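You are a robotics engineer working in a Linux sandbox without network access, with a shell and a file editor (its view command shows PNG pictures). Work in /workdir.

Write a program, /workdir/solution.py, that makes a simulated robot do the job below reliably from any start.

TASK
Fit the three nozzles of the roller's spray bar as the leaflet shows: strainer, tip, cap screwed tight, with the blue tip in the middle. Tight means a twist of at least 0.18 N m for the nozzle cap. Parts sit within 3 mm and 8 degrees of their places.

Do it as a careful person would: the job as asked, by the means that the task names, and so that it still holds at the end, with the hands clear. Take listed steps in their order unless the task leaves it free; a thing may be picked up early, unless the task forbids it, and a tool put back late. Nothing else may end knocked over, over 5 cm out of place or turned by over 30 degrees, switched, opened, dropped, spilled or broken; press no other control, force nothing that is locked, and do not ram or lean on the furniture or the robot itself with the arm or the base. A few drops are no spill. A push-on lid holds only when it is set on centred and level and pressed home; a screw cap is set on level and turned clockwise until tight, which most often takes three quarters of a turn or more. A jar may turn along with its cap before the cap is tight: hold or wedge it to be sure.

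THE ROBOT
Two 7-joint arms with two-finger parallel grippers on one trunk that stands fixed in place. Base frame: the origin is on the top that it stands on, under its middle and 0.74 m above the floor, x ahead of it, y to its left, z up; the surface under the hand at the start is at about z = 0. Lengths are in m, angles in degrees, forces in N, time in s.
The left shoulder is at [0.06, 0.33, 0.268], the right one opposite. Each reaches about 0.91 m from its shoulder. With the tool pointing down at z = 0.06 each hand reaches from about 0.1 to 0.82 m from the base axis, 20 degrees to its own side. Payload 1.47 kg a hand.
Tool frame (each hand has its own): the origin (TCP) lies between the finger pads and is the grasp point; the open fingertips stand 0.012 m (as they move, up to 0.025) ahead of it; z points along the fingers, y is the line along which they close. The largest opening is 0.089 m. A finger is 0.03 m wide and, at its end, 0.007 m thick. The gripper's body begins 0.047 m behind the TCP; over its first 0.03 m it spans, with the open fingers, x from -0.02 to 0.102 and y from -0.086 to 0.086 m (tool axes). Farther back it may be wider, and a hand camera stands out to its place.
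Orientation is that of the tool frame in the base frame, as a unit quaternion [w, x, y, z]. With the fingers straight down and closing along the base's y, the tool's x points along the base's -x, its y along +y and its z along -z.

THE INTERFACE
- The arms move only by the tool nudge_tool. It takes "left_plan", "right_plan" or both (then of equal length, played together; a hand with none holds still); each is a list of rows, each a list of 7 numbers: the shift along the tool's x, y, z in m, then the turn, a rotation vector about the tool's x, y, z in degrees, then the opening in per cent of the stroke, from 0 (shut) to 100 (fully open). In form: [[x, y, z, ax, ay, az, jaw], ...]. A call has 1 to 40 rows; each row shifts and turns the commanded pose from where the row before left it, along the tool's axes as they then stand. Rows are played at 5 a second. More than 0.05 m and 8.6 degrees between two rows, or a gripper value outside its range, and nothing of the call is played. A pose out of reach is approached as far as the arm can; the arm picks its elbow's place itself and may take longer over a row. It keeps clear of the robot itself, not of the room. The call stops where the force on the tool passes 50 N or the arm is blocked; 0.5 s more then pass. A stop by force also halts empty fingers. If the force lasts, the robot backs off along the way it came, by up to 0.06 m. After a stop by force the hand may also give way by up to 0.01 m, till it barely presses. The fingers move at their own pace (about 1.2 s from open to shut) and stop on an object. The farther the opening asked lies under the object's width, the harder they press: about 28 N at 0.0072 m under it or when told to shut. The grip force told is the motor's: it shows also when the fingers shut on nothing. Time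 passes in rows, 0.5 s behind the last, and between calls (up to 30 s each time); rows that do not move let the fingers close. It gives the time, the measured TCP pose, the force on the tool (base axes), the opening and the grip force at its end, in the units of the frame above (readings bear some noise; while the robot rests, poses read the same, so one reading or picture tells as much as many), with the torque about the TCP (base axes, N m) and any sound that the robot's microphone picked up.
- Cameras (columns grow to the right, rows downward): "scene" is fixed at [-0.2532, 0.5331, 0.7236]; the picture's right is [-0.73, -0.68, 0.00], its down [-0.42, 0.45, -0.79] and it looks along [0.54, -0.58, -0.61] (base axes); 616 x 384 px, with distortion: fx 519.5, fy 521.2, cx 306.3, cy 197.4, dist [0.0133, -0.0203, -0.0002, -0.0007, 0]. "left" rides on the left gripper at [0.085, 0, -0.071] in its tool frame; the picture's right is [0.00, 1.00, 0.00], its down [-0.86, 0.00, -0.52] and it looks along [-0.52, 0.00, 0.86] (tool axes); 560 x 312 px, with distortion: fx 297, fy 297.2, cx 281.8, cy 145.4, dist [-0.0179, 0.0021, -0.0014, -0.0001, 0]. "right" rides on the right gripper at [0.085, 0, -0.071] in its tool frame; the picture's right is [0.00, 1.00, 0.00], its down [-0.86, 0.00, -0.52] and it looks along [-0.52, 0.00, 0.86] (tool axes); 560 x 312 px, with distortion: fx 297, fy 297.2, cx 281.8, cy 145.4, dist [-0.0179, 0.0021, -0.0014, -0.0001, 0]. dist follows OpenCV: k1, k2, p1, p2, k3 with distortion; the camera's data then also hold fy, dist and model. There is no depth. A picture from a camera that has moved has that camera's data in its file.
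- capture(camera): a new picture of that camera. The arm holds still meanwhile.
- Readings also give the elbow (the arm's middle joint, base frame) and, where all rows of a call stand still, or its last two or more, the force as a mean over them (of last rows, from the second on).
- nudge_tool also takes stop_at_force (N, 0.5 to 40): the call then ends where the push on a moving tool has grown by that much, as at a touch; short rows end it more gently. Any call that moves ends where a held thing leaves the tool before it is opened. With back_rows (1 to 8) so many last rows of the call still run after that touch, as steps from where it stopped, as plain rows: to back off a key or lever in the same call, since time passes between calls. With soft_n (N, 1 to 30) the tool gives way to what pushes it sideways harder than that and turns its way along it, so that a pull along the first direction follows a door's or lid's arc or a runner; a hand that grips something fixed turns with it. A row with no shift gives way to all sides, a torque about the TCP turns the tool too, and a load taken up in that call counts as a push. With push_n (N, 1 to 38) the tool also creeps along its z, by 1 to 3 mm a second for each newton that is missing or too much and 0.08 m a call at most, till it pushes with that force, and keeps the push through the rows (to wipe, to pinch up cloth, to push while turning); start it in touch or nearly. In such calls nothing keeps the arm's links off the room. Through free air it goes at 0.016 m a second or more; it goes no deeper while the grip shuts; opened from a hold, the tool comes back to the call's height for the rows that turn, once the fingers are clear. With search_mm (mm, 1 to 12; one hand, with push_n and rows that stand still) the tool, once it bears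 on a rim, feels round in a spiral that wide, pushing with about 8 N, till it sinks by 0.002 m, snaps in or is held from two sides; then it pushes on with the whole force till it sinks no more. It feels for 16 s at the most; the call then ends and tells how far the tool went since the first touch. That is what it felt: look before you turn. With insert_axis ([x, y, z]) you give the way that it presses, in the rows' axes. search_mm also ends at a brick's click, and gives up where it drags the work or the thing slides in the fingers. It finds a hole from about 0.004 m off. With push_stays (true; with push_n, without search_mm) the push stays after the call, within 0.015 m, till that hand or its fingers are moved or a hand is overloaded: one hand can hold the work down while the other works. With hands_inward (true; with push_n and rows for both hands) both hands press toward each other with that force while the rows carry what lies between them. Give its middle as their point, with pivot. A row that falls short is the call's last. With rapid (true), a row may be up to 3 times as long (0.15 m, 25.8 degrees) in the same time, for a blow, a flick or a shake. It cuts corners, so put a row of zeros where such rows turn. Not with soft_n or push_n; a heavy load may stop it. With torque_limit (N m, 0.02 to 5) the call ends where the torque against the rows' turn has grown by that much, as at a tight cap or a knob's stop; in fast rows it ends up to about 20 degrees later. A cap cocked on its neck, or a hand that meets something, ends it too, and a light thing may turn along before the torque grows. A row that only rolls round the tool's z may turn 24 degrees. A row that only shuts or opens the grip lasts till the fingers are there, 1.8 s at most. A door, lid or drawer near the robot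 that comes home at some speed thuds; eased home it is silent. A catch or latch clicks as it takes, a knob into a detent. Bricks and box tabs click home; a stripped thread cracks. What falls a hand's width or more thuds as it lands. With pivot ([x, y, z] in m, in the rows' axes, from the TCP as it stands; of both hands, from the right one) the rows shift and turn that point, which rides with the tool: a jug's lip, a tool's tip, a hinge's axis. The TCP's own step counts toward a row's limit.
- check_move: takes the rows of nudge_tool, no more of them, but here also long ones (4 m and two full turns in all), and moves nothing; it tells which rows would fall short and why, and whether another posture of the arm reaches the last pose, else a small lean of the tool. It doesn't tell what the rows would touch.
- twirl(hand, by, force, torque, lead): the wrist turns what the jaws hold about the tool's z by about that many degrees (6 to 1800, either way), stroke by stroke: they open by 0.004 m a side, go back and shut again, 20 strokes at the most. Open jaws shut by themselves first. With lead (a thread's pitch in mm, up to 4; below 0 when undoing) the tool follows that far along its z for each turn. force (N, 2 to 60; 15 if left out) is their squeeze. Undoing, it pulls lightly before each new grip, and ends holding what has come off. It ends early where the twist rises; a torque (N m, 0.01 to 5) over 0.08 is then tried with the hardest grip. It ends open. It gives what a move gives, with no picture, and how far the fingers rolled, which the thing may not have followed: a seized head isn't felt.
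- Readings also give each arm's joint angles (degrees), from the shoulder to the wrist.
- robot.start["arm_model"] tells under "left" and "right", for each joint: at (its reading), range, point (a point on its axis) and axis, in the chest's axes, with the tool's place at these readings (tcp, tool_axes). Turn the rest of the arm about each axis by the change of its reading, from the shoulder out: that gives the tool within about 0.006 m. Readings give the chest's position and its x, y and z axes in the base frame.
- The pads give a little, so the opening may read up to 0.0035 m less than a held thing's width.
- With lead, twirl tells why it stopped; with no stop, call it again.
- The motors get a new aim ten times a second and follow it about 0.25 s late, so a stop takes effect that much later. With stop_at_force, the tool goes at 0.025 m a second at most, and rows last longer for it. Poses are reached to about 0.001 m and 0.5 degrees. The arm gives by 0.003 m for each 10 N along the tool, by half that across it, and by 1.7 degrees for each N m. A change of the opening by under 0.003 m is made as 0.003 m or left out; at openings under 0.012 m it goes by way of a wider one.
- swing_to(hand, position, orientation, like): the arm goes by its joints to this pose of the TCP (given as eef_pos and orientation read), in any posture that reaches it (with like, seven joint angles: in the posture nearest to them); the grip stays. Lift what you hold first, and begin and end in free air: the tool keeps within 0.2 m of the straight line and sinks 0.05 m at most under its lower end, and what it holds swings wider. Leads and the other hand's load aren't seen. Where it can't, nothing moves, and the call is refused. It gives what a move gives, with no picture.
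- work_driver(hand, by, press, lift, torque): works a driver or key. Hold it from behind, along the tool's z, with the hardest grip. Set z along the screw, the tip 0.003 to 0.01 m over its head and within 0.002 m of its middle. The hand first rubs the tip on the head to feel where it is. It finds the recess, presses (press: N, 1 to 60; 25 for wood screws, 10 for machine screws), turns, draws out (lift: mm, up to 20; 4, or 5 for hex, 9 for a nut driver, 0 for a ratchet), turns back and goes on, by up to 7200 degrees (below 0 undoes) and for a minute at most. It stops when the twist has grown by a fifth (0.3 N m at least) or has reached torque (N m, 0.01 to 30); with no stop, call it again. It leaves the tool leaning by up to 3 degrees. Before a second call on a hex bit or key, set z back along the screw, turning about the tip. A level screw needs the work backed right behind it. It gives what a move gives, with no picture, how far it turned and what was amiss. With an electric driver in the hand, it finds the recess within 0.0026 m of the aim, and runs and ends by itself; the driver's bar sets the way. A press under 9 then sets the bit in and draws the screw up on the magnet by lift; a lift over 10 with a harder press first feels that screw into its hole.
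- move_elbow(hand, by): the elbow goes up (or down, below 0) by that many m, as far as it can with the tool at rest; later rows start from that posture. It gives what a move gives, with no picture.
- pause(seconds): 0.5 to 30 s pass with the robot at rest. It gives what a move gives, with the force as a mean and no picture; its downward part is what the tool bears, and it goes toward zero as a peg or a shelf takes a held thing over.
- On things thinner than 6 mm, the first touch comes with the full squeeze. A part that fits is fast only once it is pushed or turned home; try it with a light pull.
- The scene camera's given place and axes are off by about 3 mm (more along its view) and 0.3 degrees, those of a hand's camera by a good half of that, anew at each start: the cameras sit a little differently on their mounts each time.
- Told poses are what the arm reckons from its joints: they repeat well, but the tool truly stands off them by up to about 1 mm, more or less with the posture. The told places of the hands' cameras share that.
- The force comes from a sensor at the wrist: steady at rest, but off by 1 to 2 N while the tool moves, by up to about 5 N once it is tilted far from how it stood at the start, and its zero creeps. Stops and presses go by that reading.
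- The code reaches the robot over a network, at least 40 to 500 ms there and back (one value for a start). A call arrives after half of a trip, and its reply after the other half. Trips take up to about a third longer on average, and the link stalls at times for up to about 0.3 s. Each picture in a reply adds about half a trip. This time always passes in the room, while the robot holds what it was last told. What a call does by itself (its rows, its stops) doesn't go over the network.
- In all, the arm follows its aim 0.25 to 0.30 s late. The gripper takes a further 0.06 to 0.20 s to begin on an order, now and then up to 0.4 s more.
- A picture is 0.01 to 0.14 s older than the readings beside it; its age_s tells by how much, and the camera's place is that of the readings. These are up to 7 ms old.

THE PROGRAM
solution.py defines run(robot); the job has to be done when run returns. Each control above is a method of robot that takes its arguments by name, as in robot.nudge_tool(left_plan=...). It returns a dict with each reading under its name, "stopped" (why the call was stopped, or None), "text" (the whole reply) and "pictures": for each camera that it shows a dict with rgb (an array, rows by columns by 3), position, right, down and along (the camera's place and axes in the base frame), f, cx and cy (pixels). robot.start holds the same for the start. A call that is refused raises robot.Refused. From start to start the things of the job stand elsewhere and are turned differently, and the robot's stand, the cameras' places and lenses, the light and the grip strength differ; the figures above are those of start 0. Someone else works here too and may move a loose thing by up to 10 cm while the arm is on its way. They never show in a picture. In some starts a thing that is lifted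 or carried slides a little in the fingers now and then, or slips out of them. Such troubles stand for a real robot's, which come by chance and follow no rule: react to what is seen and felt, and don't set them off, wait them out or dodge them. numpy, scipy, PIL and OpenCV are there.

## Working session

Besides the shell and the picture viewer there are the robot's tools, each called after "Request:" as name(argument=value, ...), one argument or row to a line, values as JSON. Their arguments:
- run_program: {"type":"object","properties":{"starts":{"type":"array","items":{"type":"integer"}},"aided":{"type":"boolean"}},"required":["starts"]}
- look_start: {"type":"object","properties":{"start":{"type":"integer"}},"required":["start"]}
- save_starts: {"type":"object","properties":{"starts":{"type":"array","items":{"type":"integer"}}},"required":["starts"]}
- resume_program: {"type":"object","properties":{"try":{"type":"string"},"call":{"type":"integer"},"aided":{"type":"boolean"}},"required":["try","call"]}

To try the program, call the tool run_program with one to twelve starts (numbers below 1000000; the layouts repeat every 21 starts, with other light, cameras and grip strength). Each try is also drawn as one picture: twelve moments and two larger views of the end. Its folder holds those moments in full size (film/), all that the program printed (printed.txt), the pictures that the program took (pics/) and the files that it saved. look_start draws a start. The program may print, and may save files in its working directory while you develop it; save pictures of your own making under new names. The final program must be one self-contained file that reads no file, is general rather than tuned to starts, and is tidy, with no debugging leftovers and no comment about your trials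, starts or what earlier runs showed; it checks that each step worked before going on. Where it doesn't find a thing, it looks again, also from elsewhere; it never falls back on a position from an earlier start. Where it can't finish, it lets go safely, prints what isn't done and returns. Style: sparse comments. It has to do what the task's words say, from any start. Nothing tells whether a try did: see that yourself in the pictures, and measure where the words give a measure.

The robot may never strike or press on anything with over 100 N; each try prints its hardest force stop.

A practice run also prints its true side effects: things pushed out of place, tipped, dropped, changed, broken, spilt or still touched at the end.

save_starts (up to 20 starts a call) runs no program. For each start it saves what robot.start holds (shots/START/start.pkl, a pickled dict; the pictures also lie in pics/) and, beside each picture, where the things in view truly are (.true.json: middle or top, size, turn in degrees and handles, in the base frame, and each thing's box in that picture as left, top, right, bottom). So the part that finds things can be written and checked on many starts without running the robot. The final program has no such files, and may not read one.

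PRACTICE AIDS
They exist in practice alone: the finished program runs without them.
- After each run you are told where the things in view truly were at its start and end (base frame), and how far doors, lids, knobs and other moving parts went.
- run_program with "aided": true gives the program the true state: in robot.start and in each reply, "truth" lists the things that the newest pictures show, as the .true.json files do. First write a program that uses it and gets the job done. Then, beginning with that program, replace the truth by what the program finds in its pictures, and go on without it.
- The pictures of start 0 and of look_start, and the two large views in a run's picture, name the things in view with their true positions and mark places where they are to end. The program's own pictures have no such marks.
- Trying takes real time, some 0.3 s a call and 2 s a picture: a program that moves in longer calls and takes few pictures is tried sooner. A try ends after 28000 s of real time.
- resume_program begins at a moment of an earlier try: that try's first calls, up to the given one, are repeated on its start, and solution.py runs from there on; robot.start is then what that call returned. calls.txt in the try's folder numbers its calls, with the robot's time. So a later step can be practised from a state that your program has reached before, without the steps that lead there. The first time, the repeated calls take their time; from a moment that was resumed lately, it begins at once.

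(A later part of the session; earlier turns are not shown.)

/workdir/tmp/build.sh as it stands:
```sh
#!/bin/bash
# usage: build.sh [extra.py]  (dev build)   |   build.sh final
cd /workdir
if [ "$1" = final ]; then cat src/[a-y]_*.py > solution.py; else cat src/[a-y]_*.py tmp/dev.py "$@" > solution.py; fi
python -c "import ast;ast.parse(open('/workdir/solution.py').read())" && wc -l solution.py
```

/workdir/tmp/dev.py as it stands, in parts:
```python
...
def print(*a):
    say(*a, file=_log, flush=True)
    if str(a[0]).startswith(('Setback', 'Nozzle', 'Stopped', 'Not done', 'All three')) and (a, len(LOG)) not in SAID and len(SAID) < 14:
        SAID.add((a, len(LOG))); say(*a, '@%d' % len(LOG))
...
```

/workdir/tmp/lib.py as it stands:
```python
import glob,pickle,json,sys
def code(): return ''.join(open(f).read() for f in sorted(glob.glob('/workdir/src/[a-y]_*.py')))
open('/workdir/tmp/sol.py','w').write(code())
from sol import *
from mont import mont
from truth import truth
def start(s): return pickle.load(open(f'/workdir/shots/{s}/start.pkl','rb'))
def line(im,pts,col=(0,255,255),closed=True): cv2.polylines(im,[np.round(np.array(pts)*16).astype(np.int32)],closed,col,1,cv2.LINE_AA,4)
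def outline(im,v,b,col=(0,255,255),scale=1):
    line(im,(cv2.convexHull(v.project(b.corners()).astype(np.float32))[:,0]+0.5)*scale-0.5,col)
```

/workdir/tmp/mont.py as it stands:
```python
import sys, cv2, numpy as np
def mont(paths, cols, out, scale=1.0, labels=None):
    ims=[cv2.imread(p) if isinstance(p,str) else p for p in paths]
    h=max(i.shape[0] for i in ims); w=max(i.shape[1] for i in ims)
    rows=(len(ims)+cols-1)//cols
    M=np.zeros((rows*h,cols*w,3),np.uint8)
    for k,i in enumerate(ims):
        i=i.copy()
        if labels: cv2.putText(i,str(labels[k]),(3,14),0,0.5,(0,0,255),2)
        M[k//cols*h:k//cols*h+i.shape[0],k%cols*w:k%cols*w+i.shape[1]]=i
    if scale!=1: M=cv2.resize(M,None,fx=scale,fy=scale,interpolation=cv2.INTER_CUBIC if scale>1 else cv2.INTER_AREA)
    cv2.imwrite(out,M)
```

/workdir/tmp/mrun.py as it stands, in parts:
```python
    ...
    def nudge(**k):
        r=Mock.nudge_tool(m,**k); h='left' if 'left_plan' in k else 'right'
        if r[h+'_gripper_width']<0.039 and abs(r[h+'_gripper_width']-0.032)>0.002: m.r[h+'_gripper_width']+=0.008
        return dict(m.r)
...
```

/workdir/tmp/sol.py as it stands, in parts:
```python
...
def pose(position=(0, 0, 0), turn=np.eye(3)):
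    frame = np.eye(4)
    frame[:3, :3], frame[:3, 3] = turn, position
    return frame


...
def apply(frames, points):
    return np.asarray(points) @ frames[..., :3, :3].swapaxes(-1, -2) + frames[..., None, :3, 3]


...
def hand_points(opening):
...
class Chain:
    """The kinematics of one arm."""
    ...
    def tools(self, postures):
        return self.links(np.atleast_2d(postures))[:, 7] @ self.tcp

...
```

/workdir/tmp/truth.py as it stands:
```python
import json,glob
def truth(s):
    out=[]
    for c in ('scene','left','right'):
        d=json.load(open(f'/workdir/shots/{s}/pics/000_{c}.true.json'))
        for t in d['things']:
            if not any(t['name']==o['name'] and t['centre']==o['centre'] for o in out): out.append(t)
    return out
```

Request:
run_program(
  starts=[210,211,212,213,214,215,216,217,218,219,220],
)

```text
start 210: the program ran to its end; ended at 1262 s after 585 calls; force stops 0; side effects: none; picture: runs/044_start210/film.png
truly, at the start (base frame, m): nozzle strainer middle [0.256, 0.1, 0.016], turned -150.0 degrees; red spray tip middle [0.071, -0.175, 0.011], turned -18.0 degrees; nozzle strainer middle [0.222, -0.09, 0.016], turned -124.0 degrees; blue spray tip middle [0.231, 0.029, 0.011], turned 2.0 degrees; nozzle strainer middle [0.099, 0.126, 0.016], turned -104.0 degrees; red spray tip middle [0.378, -0.307, 0.011], turned -60.0 degrees; nozzle cap middle [0.383, 0.049, 0.009], turned -75.0 degrees; nozzle cap middle [0.289, -0.014, 0.009], turned 100.0 degrees; nozzle cap middle [0.158, -0.086, 0.009], turned 57.0 degrees; spray bar leaflet middle [0.551, 0.055, 0.133], turned -93.0 degrees
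truly, at the end (base frame, m): red spray tip middle [0.329, -0.115, 0.1], turned -4.0 degrees; blue spray tip middle [0.33, 0.0, 0.1], turned 16.0 degrees; red spray tip middle [0.33, 0.115, 0.1], turned 59.0 degrees; nozzle cap middle [0.33, -0.115, 0.092], turned -128.0 degrees; nozzle cap middle [0.33, 0.0, 0.092], turned 80.0 degrees; nozzle cap middle [0.33, 0.115, 0.092], turned 81.0 degrees; spray bar leaflet middle [0.551, 0.055, 0.133], turned -93.0 degrees
Setback: the strainer was not gripped as meant.
All three nozzles are fitted and tight.

start 211: the program ran to its end; ended at 1148 s after 564 calls; force stops 0; side effects: none; picture: runs/044_start211/film.png
truly, at the start (base frame, m): nozzle strainer middle [0.175, 0.009, 0.016], turned 90.0 degrees; red spray tip middle [0.588, -0.273, 0.011], turned 123.0 degrees; nozzle strainer middle [0.061, 0.136, 0.016], turned 164.0 degrees; blue spray tip middle [0.449, -0.399, 0.01], turned 112.0 degrees; nozzle strainer middle [0.331, -0.31, 0.016], turned -161.0 degrees; red spray tip middle [0.448, -0.527, 0.011], turned 134.0 degrees; nozzle cap middle [0.364, -0.233, 0.009], turned 89.0 degrees; nozzle cap middle [0.256, -0.224, 0.009], turned -159.0 degrees; nozzle cap middle [0.11, -0.235, 0.009], turned 166.0 degrees; spray bar leaflet middle [0.583, 0.001, 0.133], turned -65.0 degrees
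truly, at the end (base frame, m): red spray tip middle [0.457, -0.202, 0.1], turned 135.0 degrees; blue spray tip middle [0.374, -0.12, 0.1], turned -80.0 degrees; red spray tip middle [0.293, -0.039, 0.1], turned 151.0 degrees; nozzle cap middle [0.375, -0.12, 0.092], turned 112.0 degrees; nozzle cap middle [0.456, -0.201, 0.092], turned -131.0 degrees; nozzle cap middle [0.293, -0.039, 0.092], turned 67.0 degrees; spray bar leaflet middle [0.583, 0.001, 0.133], turned -65.0 degrees
Setback: the strainer was not gripped as meant.
Setback: the left hand did not get to its place: it fell short.
All three nozzles are fitted and tight.

start 212: the program ran to its end; ended at 2015 s after 835 calls; force stops 0; side effects: none; picture: runs/044_start212/film.png
truly, at the start (base frame, m): nozzle strainer middle [0.227, 0.101, 0.02], turned -30.0 degrees; red spray tip middle [0.152, -0.278, 0.011], turned 63.0 degrees; nozzle strainer middle [0.14, 0.026, 0.016], turned -42.0 degrees; blue spray tip middle [0.298, -0.318, 0.011], turned -78.0 degrees; nozzle strainer middle [0.168, -0.124, 0.016], turned -150.0 degrees; red spray tip middle [0.267, -0.407, 0.011], turned 50.0 degrees; nozzle cap middle [0.303, 0.2, 0.009], turned -89.0 degrees; nozzle cap middle [0.281, -0.032, 0.009], turned -44.0 degrees; nozzle cap middle [0.253, -0.155, 0.009], turned -74.0 degrees; spray bar leaflet middle [0.525, -0.116, 0.133], turned -80.0 degrees; hose clips box middle [0.665, 0.42, 0.045], turned -84.0 degrees
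truly, at the end (base frame, m): red spray tip middle [0.33, -0.165, 0.1], turned 76.0 degrees; blue spray tip middle [0.33, -0.05, 0.1], turned -65.0 degrees; red spray tip middle [0.33, 0.065, 0.1], turned 13.0 degrees; nozzle cap middle [0.33, 0.065, 0.092], turned -117.0 degrees; nozzle cap middle [0.33, -0.165, 0.092], turned -81.0 degrees; nozzle cap middle [0.33, -0.05, 0.092], turned -54.0 degrees; spray bar leaflet middle [0.525, -0.116, 0.133], turned -80.0 degrees
Setback: the left hand did not get to its place: it fell short.
Setback: the left hand did not get to its place: it fell short.
Setback: the right hand did not get to its place: it fell short.
Setback: the right hand did not get to its place: it fell short.
Setback: the left hand did not get to its place: it fell short.
Setback: the red tip was not gripped as meant.
All three nozzles are fitted and tight.

start 213: the program ran to its end; ended at 1184 s after 593 calls; force stops 0; side effects: none; picture: runs/044_start213/film.png
truly, at the start (base frame, m): nozzle strainer middle [0.163, 0.222, 0.016], turned 174.0 degrees; red spray tip middle [0.292, -0.196, 0.011], turned -119.0 degrees; nozzle strainer middle [0.278, 0.123, 0.016], turned -173.0 degrees; blue spray tip middle [0.274, -0.055, 0.011], turned 57.0 degrees; nozzle strainer middle [0.166, -0.068, 0.016], turned 91.0 degrees; red spray tip middle [0.332, -0.424, 0.011], turned 173.0 degrees; nozzle cap middle [0.239, 0.295, 0.009], turned -30.0 degrees; nozzle cap middle [0.104, 0.155, 0.009], turned -54.0 degrees; nozzle cap middle [0.215, -0.156, 0.009], turned -168.0 degrees; spray bar leaflet middle [0.5, -0.002, 0.133], turned -103.0 degrees; hose clips box middle [0.665, 0.37, 0.045], turned -84.0 degrees
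truly, at the end (base frame, m): red spray tip middle [0.329, -0.215, 0.1], turned -135.0 degrees; blue spray tip middle [0.33, -0.1, 0.1], turned 56.0 degrees; red spray tip middle [0.329, 0.015, 0.1], turned -52.0 degrees; nozzle cap middle [0.33, 0.015, 0.092], turned 167.0 degrees; nozzle cap middle [0.33, -0.1, 0.092], turned -61.0 degrees; nozzle cap middle [0.33, -0.215, 0.092], turned -162.0 degrees; spray bar leaflet middle [0.5, -0.002, 0.133], turned -103.0 degrees
All three nozzles are fitted and tight.

start 214: the program ran to its end; ended at 1212 s after 611 calls; force stops 0; side effects: none; picture: runs/044_start214/film.png
truly, at the start (base frame, m): nozzle strainer middle [0.124, 0.158, 0.016], turned 27.0 degrees; red spray tip middle [0.153, -0.176, 0.011], turned 11.0 degrees; nozzle strainer middle [0.18, 0.094, 0.016], turned 144.0 degrees; blue spray tip middle [0.101, -0.152, 0.011], turned 103.0 degrees; nozzle strainer middle [0.301, 0.234, 0.016], turned -144.0 degrees; red spray tip middle [0.154, -0.38, 0.011], turned 166.0 degrees; nozzle cap middle [0.099, -0.063, 0.009], turned 79.0 degrees; nozzle cap middle [0.223, 0.019, 0.009], turned -40.0 degrees; nozzle cap middle [0.286, -0.105, 0.009], turned -104.0 degrees; spray bar leaflet middle [0.573, 0.049, 0.133], turned -76.0 degrees
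truly, at the end (base frame, m): red spray tip middle [0.33, -0.165, 0.1], turned 27.0 degrees; blue spray tip middle [0.331, -0.05, 0.1], turned 152.0 degrees; red spray tip middle [0.33, 0.065, 0.099], turned -60.0 degrees; nozzle cap middle [0.33, 0.065, 0.092], turned 61.0 degrees; nozzle cap middle [0.33, -0.05, 0.092], turned -51.0 degrees; nozzle cap middle [0.33, -0.165, 0.092], turned -100.0 degrees; spray bar leaflet middle [0.573, 0.049, 0.133], turned -76.0 degrees
Setback: the cap slid in the fingers.
All three nozzles are fitted and tight.

start 215: the program ran to its end; ended at 1238 s after 591 calls; force stops 0; side effects: none; picture: runs/044_start215/film.png
truly, at the start (base frame, m): nozzle strainer middle [0.352, 0.228, 0.016], turned 164.0 degrees; red spray tip middle [0.203, -0.155, 0.011], turned 139.0 degrees; nozzle strainer middle [0.267, -0.093, 0.016], turned -51.0 degrees; blue spray tip middle [0.181, -0.04, 0.011], turned -101.0 degrees; nozzle strainer middle [0.272, 0.011, 0.016], turned 142.0 degrees; red spray tip middle [0.351, -0.484, 0.011], turned 127.0 degrees; nozzle cap middle [0.107, 0.021, 0.009], turned 3.0 degrees; nozzle cap middle [0.075, 0.102, 0.009], turned 35.0 degrees; nozzle cap middle [0.147, -0.167, 0.009], turned 80.0 degrees; spray bar leaflet middle [0.539, -0.104, 0.133], turned -97.0 degrees
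truly, at the end (base frame, m): red spray tip middle [0.329, -0.215, 0.1], turned 169.0 degrees; blue spray tip middle [0.33, -0.1, 0.1], turned -71.0 degrees; red spray tip middle [0.33, 0.015, 0.1], turned 174.0 degrees; nozzle cap middle [0.33, -0.215, 0.092], turned -113.0 degrees; nozzle cap middle [0.33, 0.015, 0.092], turned -25.0 degrees; nozzle cap middle [0.33, -0.1, 0.092], turned 81.0 degrees; spray bar leaflet middle [0.539, -0.104, 0.133], turned -97.0 degrees
Setback: the right hand did not get to its place: stopped (right hand): the held thing left the tool; the commanded pose is now the measured one.
All three nozzles are fitted and tight.

start 216: the program ran to its end; ended at 1459 s after 584 calls; force stops 0; side effects: none; picture: runs/044_start216/film.png
truly, at the start (base frame, m): nozzle strainer middle [0.284, -0.309, 0.016], turned 130.0 degrees; red spray tip middle [0.366, -0.469, 0.011], turned 136.0 degrees; nozzle strainer middle [0.1, -0.231, 0.016], turned -163.0 degrees; blue spray tip middle [0.368, -0.336, 0.011], turned 65.0 degrees; nozzle strainer middle [0.323, -0.415, 0.016], turned 86.0 degrees; red spray tip middle [0.504, -0.304, 0.011], turned -55.0 degrees; nozzle cap middle [0.206, -0.292, 0.009], turned -52.0 degrees; nozzle cap middle [0.323, -0.16, 0.009], turned -98.0 degrees; nozzle cap middle [0.493, -0.548, 0.009], turned 50.0 degrees; spray bar leaflet middle [0.624, -0.051, 0.133], turned -29.0 degrees
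truly, at the end (base frame, m): red spray tip middle [0.364, -0.11, 0.1], turned -178.0 degrees; blue spray tip middle [0.446, -0.191, 0.1], turned 67.0 degrees; red spray tip middle [0.527, -0.272, 0.099], turned -11.0 degrees; nozzle cap middle [0.364, -0.11, 0.092], turned -142.0 degrees; nozzle cap middle [0.527, -0.272, 0.092], turned -98.0 degrees; nozzle cap middle [0.446, -0.191, 0.092], turned 52.0 degrees; spray bar leaflet middle [0.624, -0.051, 0.133], turned -29.0 degrees
Setback: the strainer was not gripped as meant.
All three nozzles are fitted and tight.

start 217: the program ran to its end; ended at 1227 s after 556 calls; force stops 0; side effects: none; picture: runs/044_start217/film.png
truly, at the start (base frame, m): nozzle strainer middle [0.095, 0.075, 0.016], turned 152.0 degrees; red spray tip middle [0.205, -0.069, 0.011], turned 129.0 degrees; nozzle strainer middle [0.177, 0.158, 0.016], turned -54.0 degrees; blue spray tip middle [0.137, -0.07, 0.011], turned -124.0 degrees; nozzle strainer middle [0.358, 0.333, 0.016], turned -166.0 degrees; red spray tip middle [0.137, -0.401, 0.011], turned 36.0 degrees; nozzle cap middle [0.392, 0.279, 0.009], turned -153.0 degrees; nozzle cap middle [0.172, 0.007, 0.009], turned 156.0 degrees; spray bar leaflet middle [0.463, 0.007, 0.133], turned -98.0 degrees
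truly, at the end (base frame, m): nozzle strainer middle [0.33, -0.05, 0.08], turned 90.0 degrees; red spray tip middle [0.33, -0.165, 0.1], turned 115.0 degrees; nozzle strainer middle [0.33, 0.065, 0.079], turned -85.0 degrees; blue spray tip middle [0.33, -0.05, 0.1], turned -156.0 degrees; red spray tip middle [0.33, 0.065, 0.099], turned -81.0 degrees; nozzle cap middle [0.33, 0.065, 0.092], turned -129.0 degrees; nozzle cap middle [0.33, -0.165, 0.092], turned 97.0 degrees; nozzle cap middle [0.33, -0.05, 0.092], turned 65.0 degrees; spray bar leaflet middle [0.463, 0.007, 0.133], turned -98.0 degrees
All three nozzles are fitted and tight.

start 218: the program ran to its end; ended at 1274 s after 599 calls; force stops 0; side effects: none; picture: runs/044_start218/film.png
truly, at the start (base frame, m): nozzle strainer middle [0.175, 0.196, 0.016], turned 111.0 degrees; red spray tip middle [0.215, -0.135, 0.015], turned -90.0 degrees; nozzle strainer middle [0.278, 0.31, 0.016], turned 26.0 degrees; blue spray tip middle [0.253, -0.051, 0.009], turned -100.0 degrees; nozzle strainer middle [0.294, 0.165, 0.016], turned -169.0 degrees; nozzle cap middle [0.145, -0.027, 0.009], turned 104.0 degrees; nozzle cap middle [0.291, 0.374, 0.009], turned -95.0 degrees; spray bar leaflet middle [0.545, 0.115, 0.133], turned -97.0 degrees; hose clips box middle [0.665, 0.57, 0.045], turned -84.0 degrees
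truly, at the end (base frame, m): red spray tip middle [0.33, -0.015, 0.099], turned -73.0 degrees; blue spray tip middle [0.33, 0.1, 0.099], turned 115.0 degrees; red spray tip middle [0.33, 0.215, 0.1], turned 135.0 degrees; nozzle cap middle [0.33, 0.215, 0.092], turned 113.0 degrees; nozzle cap middle [0.33, -0.015, 0.092], turned -109.0 degrees; nozzle cap middle [0.33, 0.1, 0.092], turned -160.0 degrees; spray bar leaflet middle [0.545, 0.115, 0.133], turned -97.0 degrees
All three nozzles are fitted and tight.

start 219: the program ran to its end; ended at 1214 s after 606 calls; force stops 0; side effects: none; picture: runs/044_start219/film.png
truly, at the start (base frame, m): nozzle strainer middle [0.284, 0.21, 0.016], turned 25.0 degrees; red spray tip middle [0.294, -0.456, 0.011], turned 87.0 degrees; nozzle strainer middle [0.218, -0.144, 0.016], turned 67.0 degrees; blue spray tip middle [0.289, -0.114, 0.011], turned -175.0 degrees; nozzle strainer middle [0.271, -0.243, 0.016], turned -42.0 degrees; nozzle cap middle [0.391, 0.094, 0.009], turned 64.0 degrees; nozzle cap middle [0.107, -0.136, 0.009], turned -92.0 degrees; nozzle cap middle [0.11, -0.217, 0.009], turned -170.0 degrees; spray bar leaflet middle [0.512, -0.26, 0.133], turned -101.0 degrees; hose clips box middle [0.665, 0.27, 0.045], turned -84.0 degrees
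truly, at the end (base frame, m): red spray tip middle [0.33, -0.315, 0.1], turned 115.0 degrees; blue spray tip middle [0.33, -0.2, 0.1], turned 153.0 degrees; red spray tip middle [0.33, -0.085, 0.099], turned 157.0 degrees; nozzle cap middle [0.33, -0.315, 0.092], turned 61.0 degrees; nozzle cap middle [0.33, -0.085, 0.092], turned -69.0 degrees; nozzle cap middle [0.33, -0.2, 0.092], turned -159.0 degrees; spray bar leaflet middle [0.512, -0.26, 0.133], turned -101.0 degrees
All three nozzles are fitted and tight.

start 220: the program ran to its end; ended at 1132 s after 555 calls; force stops 0; side effects: none; picture: runs/044_start220/film.png
truly, at the start (base frame, m): nozzle strainer middle [0.133, 0.12, 0.016], turned -129.0 degrees; red spray tip middle [0.196, -0.242, 0.011], turned -35.0 degrees; nozzle strainer middle [0.078, -0.129, 0.016], turned 77.0 degrees; blue spray tip middle [0.258, -0.077, 0.011], turned 164.0 degrees; nozzle strainer middle [0.337, 0.117, 0.016], turned -175.0 degrees; red spray tip middle [0.401, -0.47, 0.011], turned 24.0 degrees; nozzle cap middle [0.256, -0.228, 0.009], turned 152.0 degrees; nozzle cap middle [0.126, -0.017, 0.009], turned -137.0 degrees; nozzle cap middle [0.168, -0.153, 0.009], turned 90.0 degrees; spray bar leaflet middle [0.517, -0.2, 0.133], turned -103.0 degrees
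truly, at the end (base frame, m): red spray tip middle [0.33, -0.265, 0.1], turned -53.0 degrees; blue spray tip middle [0.33, -0.15, 0.099], turned 154.0 degrees; red spray tip middle [0.33, -0.035, 0.099], turned 126.0 degrees; nozzle cap middle [0.33, -0.15, 0.092], turned 160.0 degrees; nozzle cap middle [0.33, -0.035, 0.092], turned -116.0 degrees; nozzle cap middle [0.33, -0.265, 0.092], turned 94.0 degrees; spray bar leaflet middle [0.517, -0.2, 0.133], turned -103.0 degrees
All three nozzles are fitted and tight.
```

```bash
cd /workdir; md5sum solution.py; ls runs/044_start212 | head -20; cat runs/044_start212/printed.txt; awk '{print $4}' runs/044_start212/calls.txt | sort | uniq -c; head -5 runs/044_start212/calls.txt; awk 'NR>1{d=$2-p; if(d>9) print $0, d} {p=$2}' runs/044_start212/calls.txt | head -60 | tr '\n' ';'
```

```text
a82e7f07c3a39a03aa771577d2e0b122  solution.py
calls.txt
film
film.png
pics
printed.txt
solution.py
Setback: the left hand did not get to its place: it fell short.
Setback: the left hand did not get to its place: it fell short.
Setback: the right hand did not get to its place: it fell short.
Setback: the right hand did not get to its place: it fell short.
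Setback: the left hand did not get to its place: it fell short.
Setback: the red tip was not gripped as meant.
All three nozzles are fitted and tight.
    137 capture
    338 nudge_tool
    140 pause
    220 swing_to
1 3.1 s swing_to
2 5.7 s swing_to
3 8.4 s swing_to
4 11.0 s swing_to
5 13.9 s swing_to
127 270.5 s nudge_tool 17.8;360 769.7 s swing_to 28.9;366 805.8 s swing_to 31.1;372 842.0 s swing_to 31.1;378 878.2 s swing_to 31.1;384 914.3 s swing_to 31.2;390 949.7 s swing_to 30.2;396 985.4 s swing_to 30.5;402 1021.0 s swing_to 30.6;408 1057.4 s swing_to 31.1;414 1093.6 s swing_to 31.1;420 1128.5 s swing_to 29.9;437 1178.5 s nudge_tool 18;737 1819.2 s nudge_tool 18.4;
```

View /workdir/runs/044_start212/film.png

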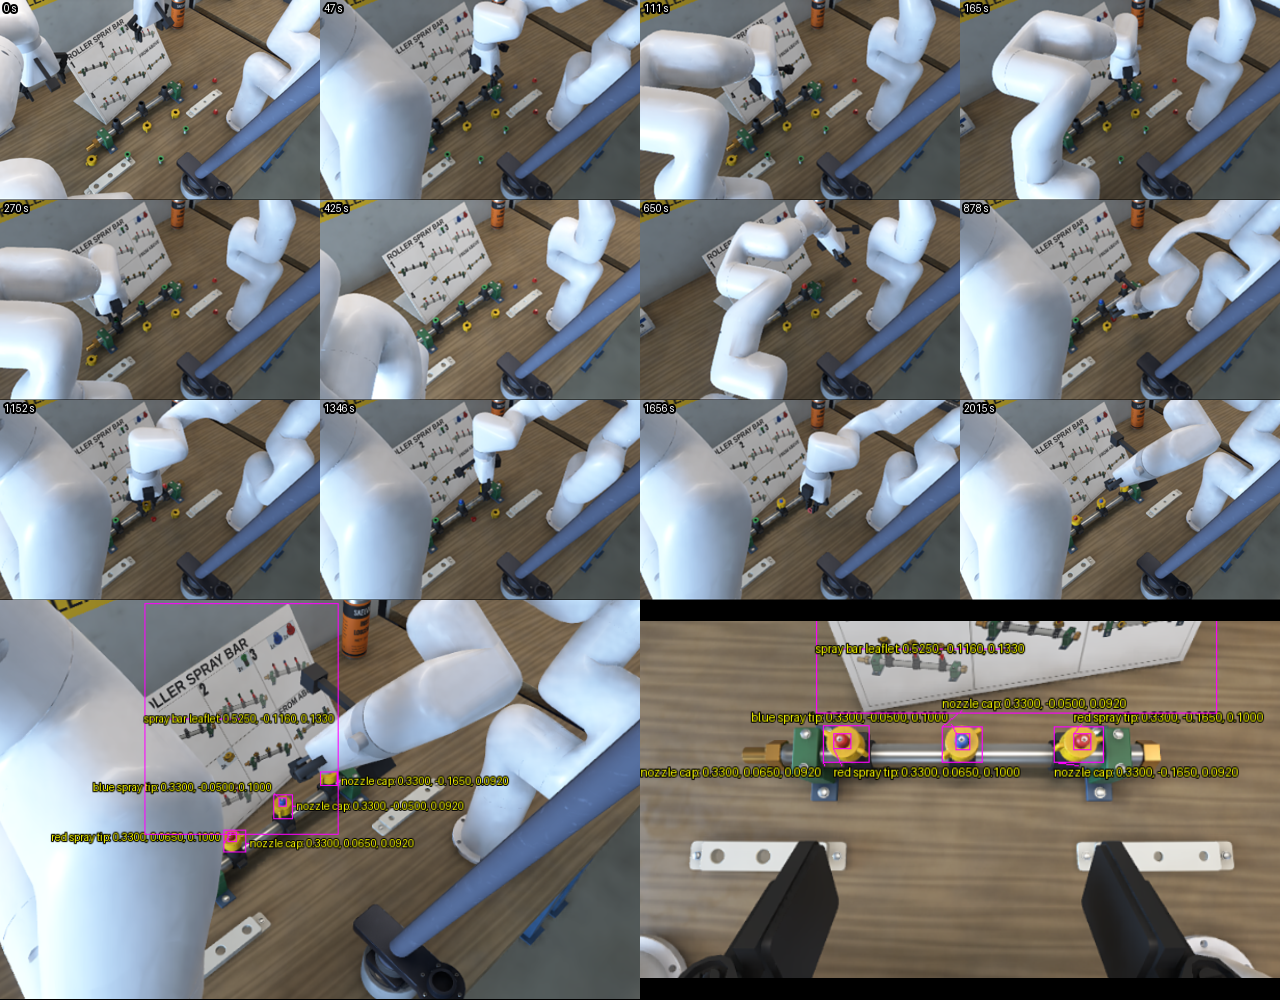

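```bash
cd /workdir/tmp; ls ../runs/044_start212/pics | wc -l; ls ../runs/044_start212/pics | sed -n '60,140p' | grep png | tr '\n' ' '; sed -n '255,362p' ../runs/044_start212/calls.txt | awk '{printf "%s:%s:%s ", $1,$2,substr($4,1,2)}'; echo; cat ../runs/044_start212/pics/$(ls ../runs/044_start212/pics | grep json | sed -n 40p) | tr -d ' \n' | cut -c1-400
```

```text
280
154_left.png 161_left.png 165_left.png 169_left.png 174_left.png 183_left.png 186_left.png 194_left.png 205_left.png 210_left.png 221_right.png 236_left.png 247_right.png 251_right.png 260_right.png 263_right.png 276_left.png 284_left.png 287_left.png 292_left.png 299_left.png 309_left.png 313_left.png 320_left.png 327_left.png 332_left.png 336_left.png 345_left.png 351_left.png 355_left.png 359_left.png 369_right.png 376_right.png 387_right.png 391_right.png 401_right.png 404_right.png 407_right.png 411_right.png 414_right.png 417_right.png 255:536.7:nu 256:538.0:pa 257:538.2:ca 258:540.5:sw 259:543.3:nu 260:549.4:nu 261:550.8:nu 262:552.7:nu 263:554.6:sw 264:556.4:nu 265:557.6:pa 266:557.9:ca 267:561.0:nu 268:564.3:sw 269:565.5:pa 270:565.8:ca 271:567.4:sw 272:573.0:nu 273:574.6:nu 274:576.4:nu 275:578.2:sw 276:579.5:pa 277:579.7:ca 278:584.4:nu 279:589.9:nu 280:591.3:nu 281:592.9:nu 282:594.1:pa 283:594.4:ca 284:595.9:sw 285:599.2:sw 286:601.0:nu 287:602.3:pa 288:602.6:ca 289:605.8:nu 290:607.7:sw 291:608.9:pa 292:609.2:ca 293:611.7:sw 294:617.3:nu 295:619.4:nu 296:621.2:nu 297:623.5:sw 298:624.6:sw 299:625.9:pa 300:626.1:ca 301:630.7:nu 302:636.7:nu 303:638.0:nu 304:639.8:nu 305:641.0:pa 306:641.2:ca 307:643.7:sw 308:645.5:nu 309:646.8:pa 310:647.0:ca 311:648.9:sw 312:650.2:pa 313:650.5:ca 314:653.6:sw 315:655.3:sw 316:657.0:sw 317:660.3:sw 318:662.2:sw 319:665.0:nu 320:667.3:sw 321:669.7:sw 322:670.9:pa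 323:671.2:ca 324:673.8:sw 325:679.4:nu 326:681.5:nu 327:683.3:nu 328:684.6:pa 329:684.9:ca 330:687.2:sw 331:689.7:sw 332:691.0:sw 333:693.8:nu 334:699.4:nu 335:700.8:nu 336:702.6:nu 337:704.8:sw 338:706.6:nu 339:707.9:pa 340:708.1:ca 341:711.4:nu 342:713.3:sw 343:714.6:pa 344:714.8:ca 345:717.4:sw 346:722.9:nu 347:724.5:nu 348:725.9:nu 349:727.7:nu 350:729.7:sw 351:731.6:nu 352:732.9:pa 353:733.1:ca 354:735.8:sw 355:737.0:pa 356:737.3:ca 357:739.2:sw 358:740.5:pa 359:740.8:ca 360:769.7:sw 361:770.9:pa 362:771.2:ca 
{"position":[0.154,-0.1363,0.1053],"right":[1.0,0.0014,-0.0047],"down":[0.005,-0.3224,0.9465],"along":[-0.0002,-0.9466,-0.3224],"f":297.0,"cx":281.8,"cy":145.4,"fy":297.2,"dist":[-0.0179,0.0021,-0.0014,-0.0001,0],"model":"radial","age_s":0.074}
```

```bash
cd /workdir/tmp; cat > pics.py <<'E'
from lib import *
run,lo,hi=sys.argv[1],int(sys.argv[2]),int(sys.argv[3]); step=int(sys.argv[4]) if len(sys.argv)>4 else 1
fs=[f for f in sorted(glob.glob(f'/workdir/runs/{run}/pics/*.png'),key=lambda f:int(f.split('/')[-1].split('_')[0])) if lo<=int(f.split('/')[-1].split('_')[0])<=hi][::step]
mont([cv2.resize(cv2.imread(f),(336,187)) for f in fs],5,'/workdir/tmp/v.png',labels=[f.split('/')[-1][:-4] for f in fs])
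E
python pics.py 044_start212 270 425
```

```text
(no output)
```

View /workdir/tmp/v.png

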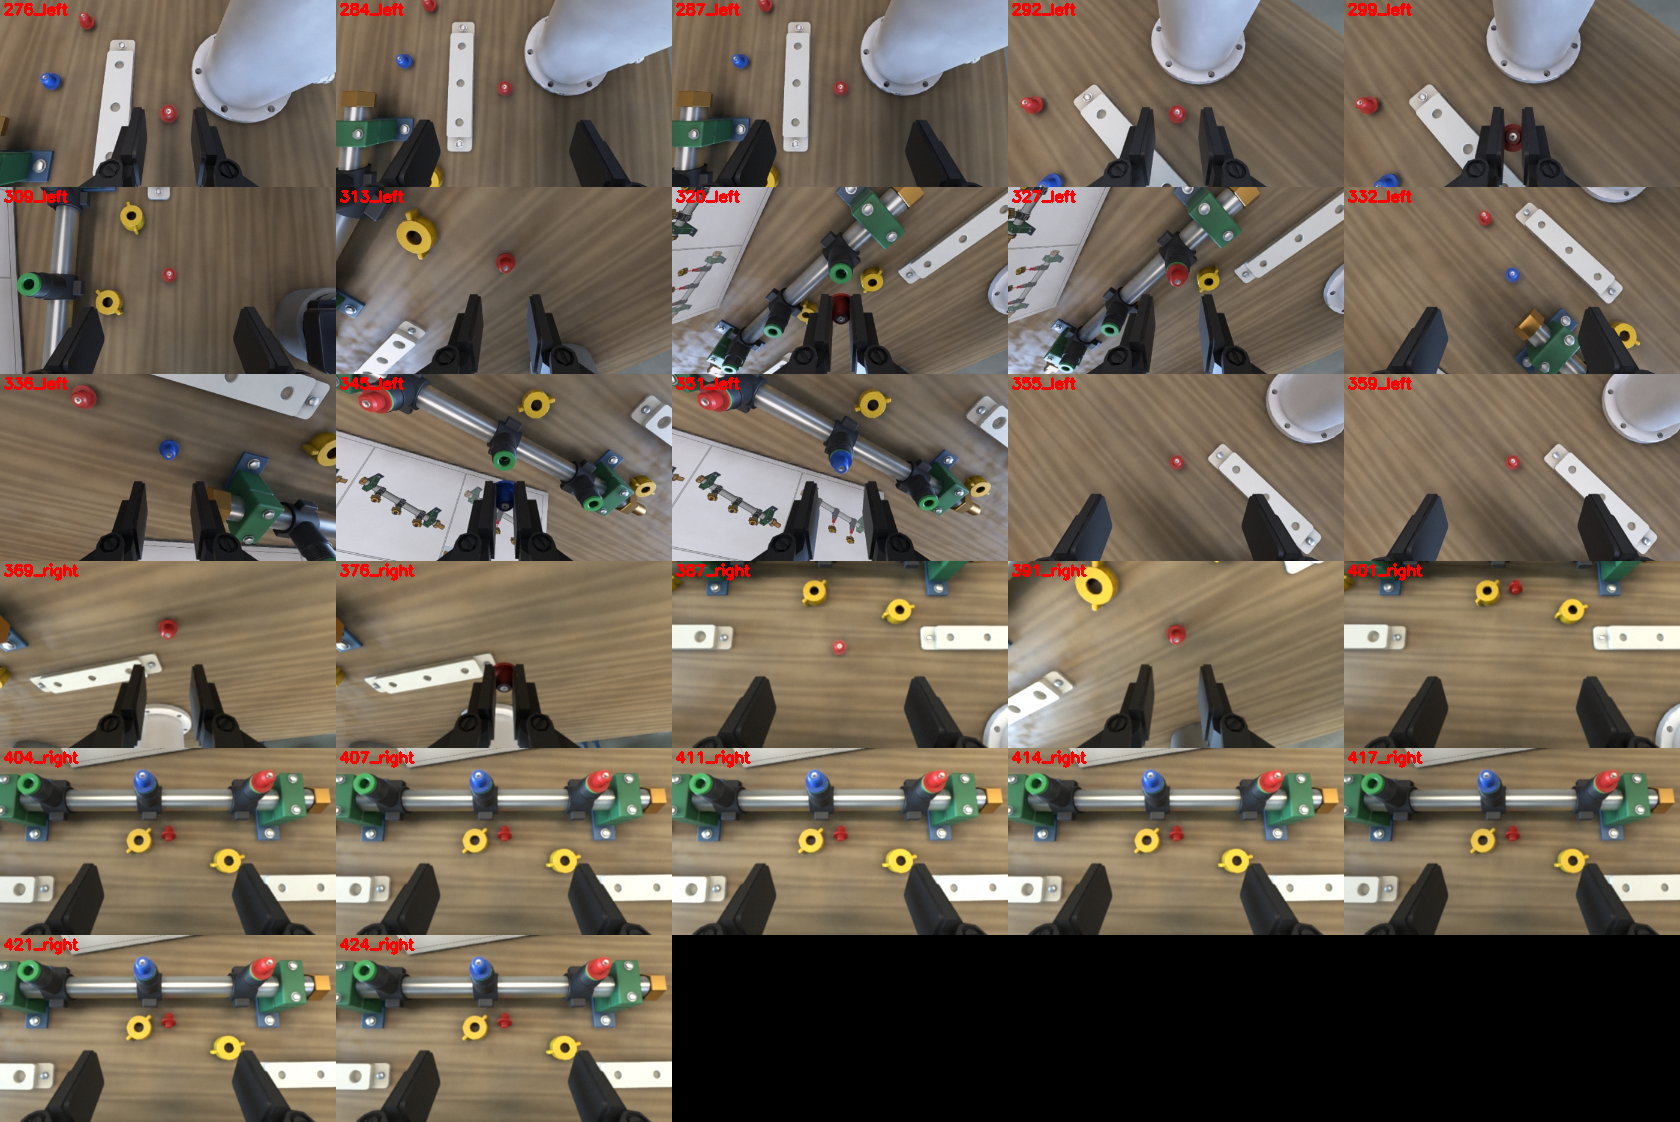

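```bash
cd /workdir/tmp; python story.py 036_start44 25 50; ./build.sh; python pics.py 044_start212 200 275; cat mock.py | head -70; cat mrun.py
```

```text
@25 L strainer ? [142, 24] t0/0 e2 sc0.84 w20.5 set
@30 L red tip shift [155, -279] t0/0 e3 sc0.94 w12.7 put
@33 L red tip fit [200, -72] t0/0 e2 sc0.95 w12.7 set
@37 L blue tip fit [300, -318] t0/0 e2 sc0.96 w12.7 set
@42 R red tip shift [267, -406] t0/0 e1 sc0.95 w12.7 put
@45 R red tip fit [200, -69] t0/0 e1 sc0.95 w12.7 set
@49 R cap fit [282, -32] t0/0 e1 sc0.90 w32.7 set
1620 solution.py
"""kinematic mock: no physics; vision replaced by the truth"""
import lib, sol, numpy as np, pickle
from lib import *
B=pickle.load(open('/workdir/tmp/bars.pkl','rb'))
KINDS={'nozzle strainer':STRAINER,'red spray tip':RED,'blue spray tip':BLUE,'nozzle cap':CAP}
class Refused(Exception): pass
class Mock:
    Refused=Refused
    def __init__(s,n):
        s.start=start(n); s.r={k:v for k,v in s.start.items() if k!='pictures'}; s.r['stopped']=None; s.n=0; s.looks=0
        chest=pose(s.r['chest position'],np.array(s.r['chest axes']).T)
        s.chain={h:Chain(s.start['arm_model'][h],chest) for h in('left','right')}
        s.width=None
    def put(s,h,q):
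        T=s.chain[h].tools(q)[0]; s.r[h+'_eef_pos']=T[:3,3]; s.r[h+'_orientation']=np.roll(Rotation.from_matrix(T[:3,:3]).as_quat(),1); s.r[h+'_joint angles']=np.array(q); s.n+=1
    def tool(s,h): return pose(s.r[h+'_eef_pos'],Rotation.from_quat(np.roll(s.r[h+'_orientation'],-1)).as_matrix())
    def swing_to(s,hand,position,orientation,like):
        s.put(hand,np.array(like)); return dict(s.r)
    def pause(s,seconds): return dict(s.r)
    def nudge_tool(s,**k):
        h='left' if 'left_plan' in k else 'right'; T=s.tool(h); q=np.array(s.r[h+'_joint angles'])
        for row in k[h+'_plan']:
            T=T@pose(row[:3],Rotation.from_rotvec(row[3:6],degrees=True).as_matrix()); q=s.chain[h].solve(T[None],q)[0][0]
        s.put(h,q); s.r[h+'_gripper_width']=row[6]/100*STROKE
        return dict(s.r)
def furniture(n):
    bar=B[n][0]; yaw=round(heading(bar[:,0])/45)*45; bar=flat(*bar[:2,3].round(2),yaw)
    L=[t for t in truth(n) if 'leaflet' in t['name']][0]
    y=wrap(L['yaw']+90-yaw,180)+yaw
    return bar,flat(*L['centre'][:2],y)@shift(-0.0965+0.027)
from mock import *
import time,types,sys
def go(n,verbose=False,parts=None):
    m=Mock(n); bar,leaf=furniture(n); world=[]
    for t in parts or (truth(n)+[t for t in (truth(n+21) if n+21<40 else []) if not any(norm(np.subtract(t['centre'],o['centre']))<0.01 for o in truth(n))]):
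        if t['name'] in KINDS:
            k=KINDS[t['name']]; tilt=min(k.rests,key=lambda r:abs(r-t['tilt']))
            world.append(resting(k,tilt).moved(shift(*t['centre'][:2],round(t['foot_top_z'][0],3)*(tilt==0))@spin('z',t['yaw'])))
    out=[]; ang={}
    def look(self): m.looks+=1; self.readings['clock']+=1; return types.SimpleNamespace(tool=self.tool,camera=self.tool@LENS)
    def place(self,views): self.room.bar,self.room.leaflet=bar,leaf; return True
    def note(self,view): self.loose=list(world)
    def refit(view,part,*a,**k): return Part(part.kind,part.frame,1.0)
    def set_jaws(self,o): self.jaws=o; self.play(self.still())
    def nudge(**k):
        r=Mock.nudge_tool(m,**k); h='left' if 'left_plan' in k else 'right'
        if r[h+'_gripper_width']<0.039 and abs(r[h+'_gripper_width']-0.032)>0.002: m.r[h+'_gripper_width']+=0.008
        return dict(m.r)
    m.pause=lambda seconds: {'stopped':None}; del m.r['clock']
    m.nudge_tool=nudge
    def take(self,arm,part,g):
        O['take'](self,arm,part,g); world.remove(part); out.append('%s%s(%.0f)'%(arm.name[0].upper(),part.kind.name[0],np.degrees(np.arccos(-g.tool[2,2].clip(-1,1)))))
    def put_down(self,arm,arms):
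        O['put_down'](self,arm,arms); p=self.room.loose.pop(); p=p.moved(shift(z=-p.points()[:,2].min())); self.room.loose.append(p); world.append(p); out.append('put%.0f'%world[-1].tilt)
    def turn(self,arm,length,slack):
        O['turn'](self,arm,length,slack); k=tuple(arm.tool[:2,3].round(1)); ang[k]=ang.get(k,0)+length; out.append(arm.name[0]+str(length//30)); return length,ang[k]>=540
    def travel(self,p,g=None):
        r=O['travel'](self,p,g)
        if not r: out.append('NOWAY')
        return r
    Arm.look,Job.place_furniture,Room.note,Job.take,Job.put_down,Job.turn,Arm.travel=look,place,note,take,put_down,turn,travel
    sol.refit=refit; sol.find_bore=lambda view,guess: np.array([*guess[:2],BORE_HEIGHT]); sol.print=lambda *a: out.append('['+a[0][:60]+']') if 'was found' not in a[0] else None
    t=time.time(); N=len(world); run(m)
    print(n,'parts',N,'calls',m.n,'looks',m.looks,'%.0fs'%(time.time()-t),' '.join(out)[:330],flush=True)
O=dict(take=Job.take,put_down=Job.put_down,turn=Job.turn,travel=Arm.travel)
_find=Job.find
def find(self,kind):
    if not any(p.kind is kind for p in self.room.loose): raise Trouble('none was found')
    return _find(self,kind)
Job.find=find
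Job.feel_in=lambda self,arm,goal: arm.glide(goal)
def work(self):
    self.survey()
    for number,step in enumerate(STEPS):
        for index,kind in enumerate(step):
            if not self.persist(6,self.fit,kind,index): self.room.fitted[index].append(Part(kind,shift(*apply(self.room.bar,[(0,NOZZLES[index],kind.seat)])[0]))); sol.print('UNFIT')
            if kind is CAP: self.persist(8,self.stroke,index)
Job.work=work
if __name__=='__main__':
    for n in sys.argv[1:]: go(int(n))
```

Request:
run_program(
  starts=[212,211],
  aided=true,
)

```text
start 212: the program ran to its end; ended at 1428 s after 676 calls; force stops 0; side effects: none; picture: runs/045_start212/film.png
truly, at the start (base frame, m): nozzle strainer middle [0.227, 0.101, 0.02], turned -30.0 degrees; red spray tip middle [0.152, -0.278, 0.011], turned 63.0 degrees; nozzle strainer middle [0.14, 0.026, 0.016], turned -42.0 degrees; blue spray tip middle [0.298, -0.318, 0.011], turned -78.0 degrees; nozzle strainer middle [0.168, -0.124, 0.016], turned -150.0 degrees; red spray tip middle [0.267, -0.407, 0.011], turned 50.0 degrees; nozzle cap middle [0.303, 0.2, 0.009], turned -89.0 degrees; nozzle cap middle [0.281, -0.032, 0.009], turned -44.0 degrees; nozzle cap middle [0.253, -0.155, 0.009], turned -74.0 degrees; spray bar leaflet middle [0.525, -0.116, 0.133], turned -80.0 degrees; hose clips box middle [0.665, 0.42, 0.045], turned -84.0 degrees
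truly, at the end (base frame, m): red spray tip middle [0.33, -0.165, 0.099], turned 123.0 degrees; blue spray tip middle [0.33, -0.05, 0.1], turned -65.0 degrees; red spray tip middle [0.33, 0.065, 0.1], turned 17.0 degrees; nozzle cap middle [0.33, 0.065, 0.092], turned -131.0 degrees; nozzle cap middle [0.33, -0.165, 0.092], turned -57.0 degrees; nozzle cap middle [0.33, -0.05, 0.092], turned -85.0 degrees; spray bar leaflet middle [0.525, -0.116, 0.133], turned -80.0 degrees
Setback: the left hand did not get to its place: it fell short. @31
Setback: the left hand did not get to its place: it fell short. @34
Setback: the right hand did not get to its place: it fell short. @37
Setback: the right hand did not get to its place: it fell short. @40
Setback: the left hand did not get to its place: it fell short. @43
All three nozzles are fitted and tight. @97

start 211: the program ran to its end; ended at 1156 s after 589 calls; force stops 0; side effects: none; picture: runs/045_start211/film.png
truly, at the start (base frame, m): nozzle strainer middle [0.175, 0.009, 0.016], turned 90.0 degrees; red spray tip middle [0.588, -0.273, 0.011], turned 123.0 degrees; nozzle strainer middle [0.061, 0.136, 0.016], turned 164.0 degrees; blue spray tip middle [0.449, -0.399, 0.01], turned 112.0 degrees; nozzle strainer middle [0.331, -0.31, 0.016], turned -161.0 degrees; red spray tip middle [0.448, -0.527, 0.011], turned 134.0 degrees; nozzle cap middle [0.364, -0.233, 0.009], turned 89.0 degrees; nozzle cap middle [0.256, -0.224, 0.009], turned -159.0 degrees; nozzle cap middle [0.11, -0.235, 0.009], turned 166.0 degrees; spray bar leaflet middle [0.583, 0.001, 0.133], turned -65.0 degrees
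truly, at the end (base frame, m): red spray tip middle [0.456, -0.201, 0.1], turned 150.0 degrees; blue spray tip middle [0.374, -0.12, 0.1], turned -77.0 degrees; red spray tip middle [0.293, -0.038, 0.099], turned 126.0 degrees; nozzle cap middle [0.375, -0.12, 0.092], turned 127.0 degrees; nozzle cap middle [0.456, -0.201, 0.092], turned -115.0 degrees; nozzle cap middle [0.293, -0.039, 0.092], turned -65.0 degrees; spray bar leaflet middle [0.583, 0.001, 0.133], turned -65.0 degrees
Setback: the cap slid in the fingers. @55
All three nozzles are fitted and tight. @85
```

```bash
cd /workdir/tmp; grep -B3 "^Setback" ../runs/045_start212/log.txt | grep -v '^--' | cut -c1-140; cat > t33.py <<'E'
# all logged takes: how near the hand was to the arms' feet, and whether it fell short
from lib import *
import re,os
S=start(0); chest=pose(S['chest position'],np.array(S['chest axes']).T)
ch={h[0]:Chain(S['arm_model'][h],chest) for h in ('left','right')}
R=[]
for f in sorted(glob.glob('/workdir/runs/0[2-9]*/log.txt')):
    L=open(f).read().split('\n')
    for i,l in enumerate(L):
        if l.startswith(' > take') and ' nudge' in L[i+1]:
            m=re.search(r' ([lr]) nudge.*?\[(.*?)\] yaw (\S+) q \[(.*?)\]',L[i+1])
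            h=m.group(1); q=np.array(m.group(4).split(),float); T=ch[h].tools(q)[0]; T[:3,3]=np.array(m.group(2).split(),float)/1e3
            short=any('fell short' in x for x in L[i+1:i+4])
            P=apply(T,hand_points(0.032))
            d={}
            for k in 'lr':
                d[k]=norm((P-ch[k].foot)[:,:2],axis=1).min()
            k=min(d,key=d.get)
            R.append((round(d[k]*1e3),round(norm((T[:3,3]-ch[k].foot)[:2])*1e3),'own' if k==h else 'other',short,f.split('/')[-2],q.astype(int).tolist(),round(np.degrees(np.arccos(-T[2,2])))))
R.sort()
for r in R[:22]: print(r)
print([r for r in R[22:] if r[3]],len(R))
E
python t33.py
```

```text
 > take left red tip 
   c145 302.1 l nudge 24 5 [ 156.9 -271.    63.5] yaw 60.2 q [ 73  30   6 112  50  22  94] w 32.0 F [-0.4  0.3  0. ] Mz 0.04  
   c146 303.7 l nudge 4 [ 162.3 -261.5  107.5] yaw 59.7 q [ 74  23   3 115  45  27  98] w 32.0 F [ 0.   0.4 -0.1] Mz 0.02  
Setback: the left hand did not get to its place: it fell short.
 > take left red tip 
   c163 338.9 l nudge 24 5 [ 159.1 -277.    62.4] yaw 15.0 q [70 41  2 89 35 57 65] w 31.5 F [-0.1  0.  -0.5] Mz 0.01  
   c164 340.5 l nudge 4 [ 170.8 -273.2  108.5] yaw 15.1 q [69 37  2 88 33 62 68] w 31.5 F [-0.1 -0.2 -0.8] Mz -0.01  
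Setback: the left hand did not get to its place: it fell short.
 > take right red tip 
   c187 389.4 r nudge 24 5 [ 152.4 -260.5   71.5] yaw 89.9 q [ 65 -21   2 170 -15  70 -14] w 32.0 F [-0.3  0.5  0.1] Mz 0.05  
   c188 390.8 r nudge 3 [ 151.5 -247.4  105.5] yaw 89.9 q [ 66 -26   3 166 -13  78 -15] w 32.0 F [-0.2  0.3 -0.3] Mz 0.04  
Setback: the right hand did not get to its place: it fell short.
 > take right red tip 
   c215 451.9 r nudge 24 5 [ 168.9 -287.2   77.1] yaw -29.9 q [ -8 -22   2 169  16  71  13] w 31.5 F [0.9 0.7 0.1] Mz 0.13  
   c216 453.3 r nudge 3 [ 177.3 -293.3  106.4] yaw -30.3 q [ -9 -26   0 166  14  79  14] w 31.5 F [ 0.6  0.5 -0.1] Mz 0.1  
Setback: the right hand did not get to its place: it fell short.
 > take left red tip 
   c238 500.1 l nudge 24 5 [ 153.4 -260.1   55.4] yaw -89.8 q [ 73  36   1 131 -19 -38   5] w 32.5 F [-0.3  0.7  0.7] Mz 0.04  
   c239 501.9 l nudge 4 [ 152.8 -238.   102.4] yaw -90.3 q [ 71  26   2 138 -22 -34   6] w 32.5 F [-0.7  0.4  0.8] Mz 0.08  
Setback: the left hand did not get to its place: it fell short.
(66, 128, 'other', False, '032_start5', [90, 27, 0, 120, -58, 30, -69], 29)
(67, 126, 'other', False, '032_start5', [91, 25, 0, 120, -56, 32, -71], 30)
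(67, 127, 'other', False, '032_start5', [89, 25, 2, 120, -57, 32, -71], 30)
(67, 128, 'other', False, '032_start5', [89, 24, 2, 121, -56, 32, -72], 29)
(68, 112, 'other', False, '045_start211', [72, 35, 3, 106, 41, 47, -119], 30)
(68, 128, 'other', False, '032_start5', [90, 25, 0, 120, -57, 31, -71], 30)
(68, 129, 'other', False, '032_start5', [90, 27, 0, 120, -59, 30, -69], 30)
(69, 112, 'other', False, '034_start22', [72, 35, 3, 105, 40, 48, -119], 30)
(69, 116, 'other', False, '035_start38', [91, 26, 0, 120, -12, 27, -138], 9)
(71, 110, 'other', False, '028_start1', [88, 27, -5, 122, -72, 10, 95], 30)
(72, 114, 'other', False, '028_start1', [90, 24, -1, 122, -63, 22, -79], 31)
(72, 137, 'other', False, '035_start38', [82, 27, 2, 117, -14, 29, 50], 10)
(73, 114, 'other', False, '033_start9', [84, 24, -3, 123, -66, 10, -95], 31)
(74, 114, 'other', False, '033_start9', [84, 24, -2, 123, -66, 10, -96], 30)
(74, 123, 'other', False, '034_start35', [85, 28, -3, 122, -24, 12, -137], 20)
(75, 123, 'other', False, '035_start56', [84, 28, -2, 122, -27, 12, -135], 20)
(76, 175, 'other', False, '035_start38', [83, 23, 3, 124, -1, 34, 8], 1)
(77, 142, 'other', False, '034_start35', [92, 26, 3, 115, -2, 40, -84], 1)
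(77, 152, 'other', False, '034_start35', [80, 20, 10, 135, 28, 8, -49], 20)
(78, 116, 'own', True, '045_start212', [65, -21, 2, 170, -15, 70, -14], 41)
(78, 142, 'other', False, '034_start35', [92, 26, 3, 115, -2, 39, -83], 0)
(78, 142, 'other', False, '034_start35', [92, 26, 4, 114, -2, 40, -83], 0)
[(78, 143, 'other', True, '035_start56', [92, 26, 3, 115, -2, 39, -83], 0), (79, 117, 'other', True, '045_start212', [73, 36, 1, 131, -19, -38, 5], 51), (80, 113, 'other', True, '045_start212', [73, 30, 6, 112, 50, 22, 94], 30), (80, 117, 'own', True, '045_start212', [-8, -22, 2, 169, 16, 71, 13], 40), (83, 112, 'other', True, '045_start212', [70, 41, 2, 89, 35, 57, 65], 30)] 644
```

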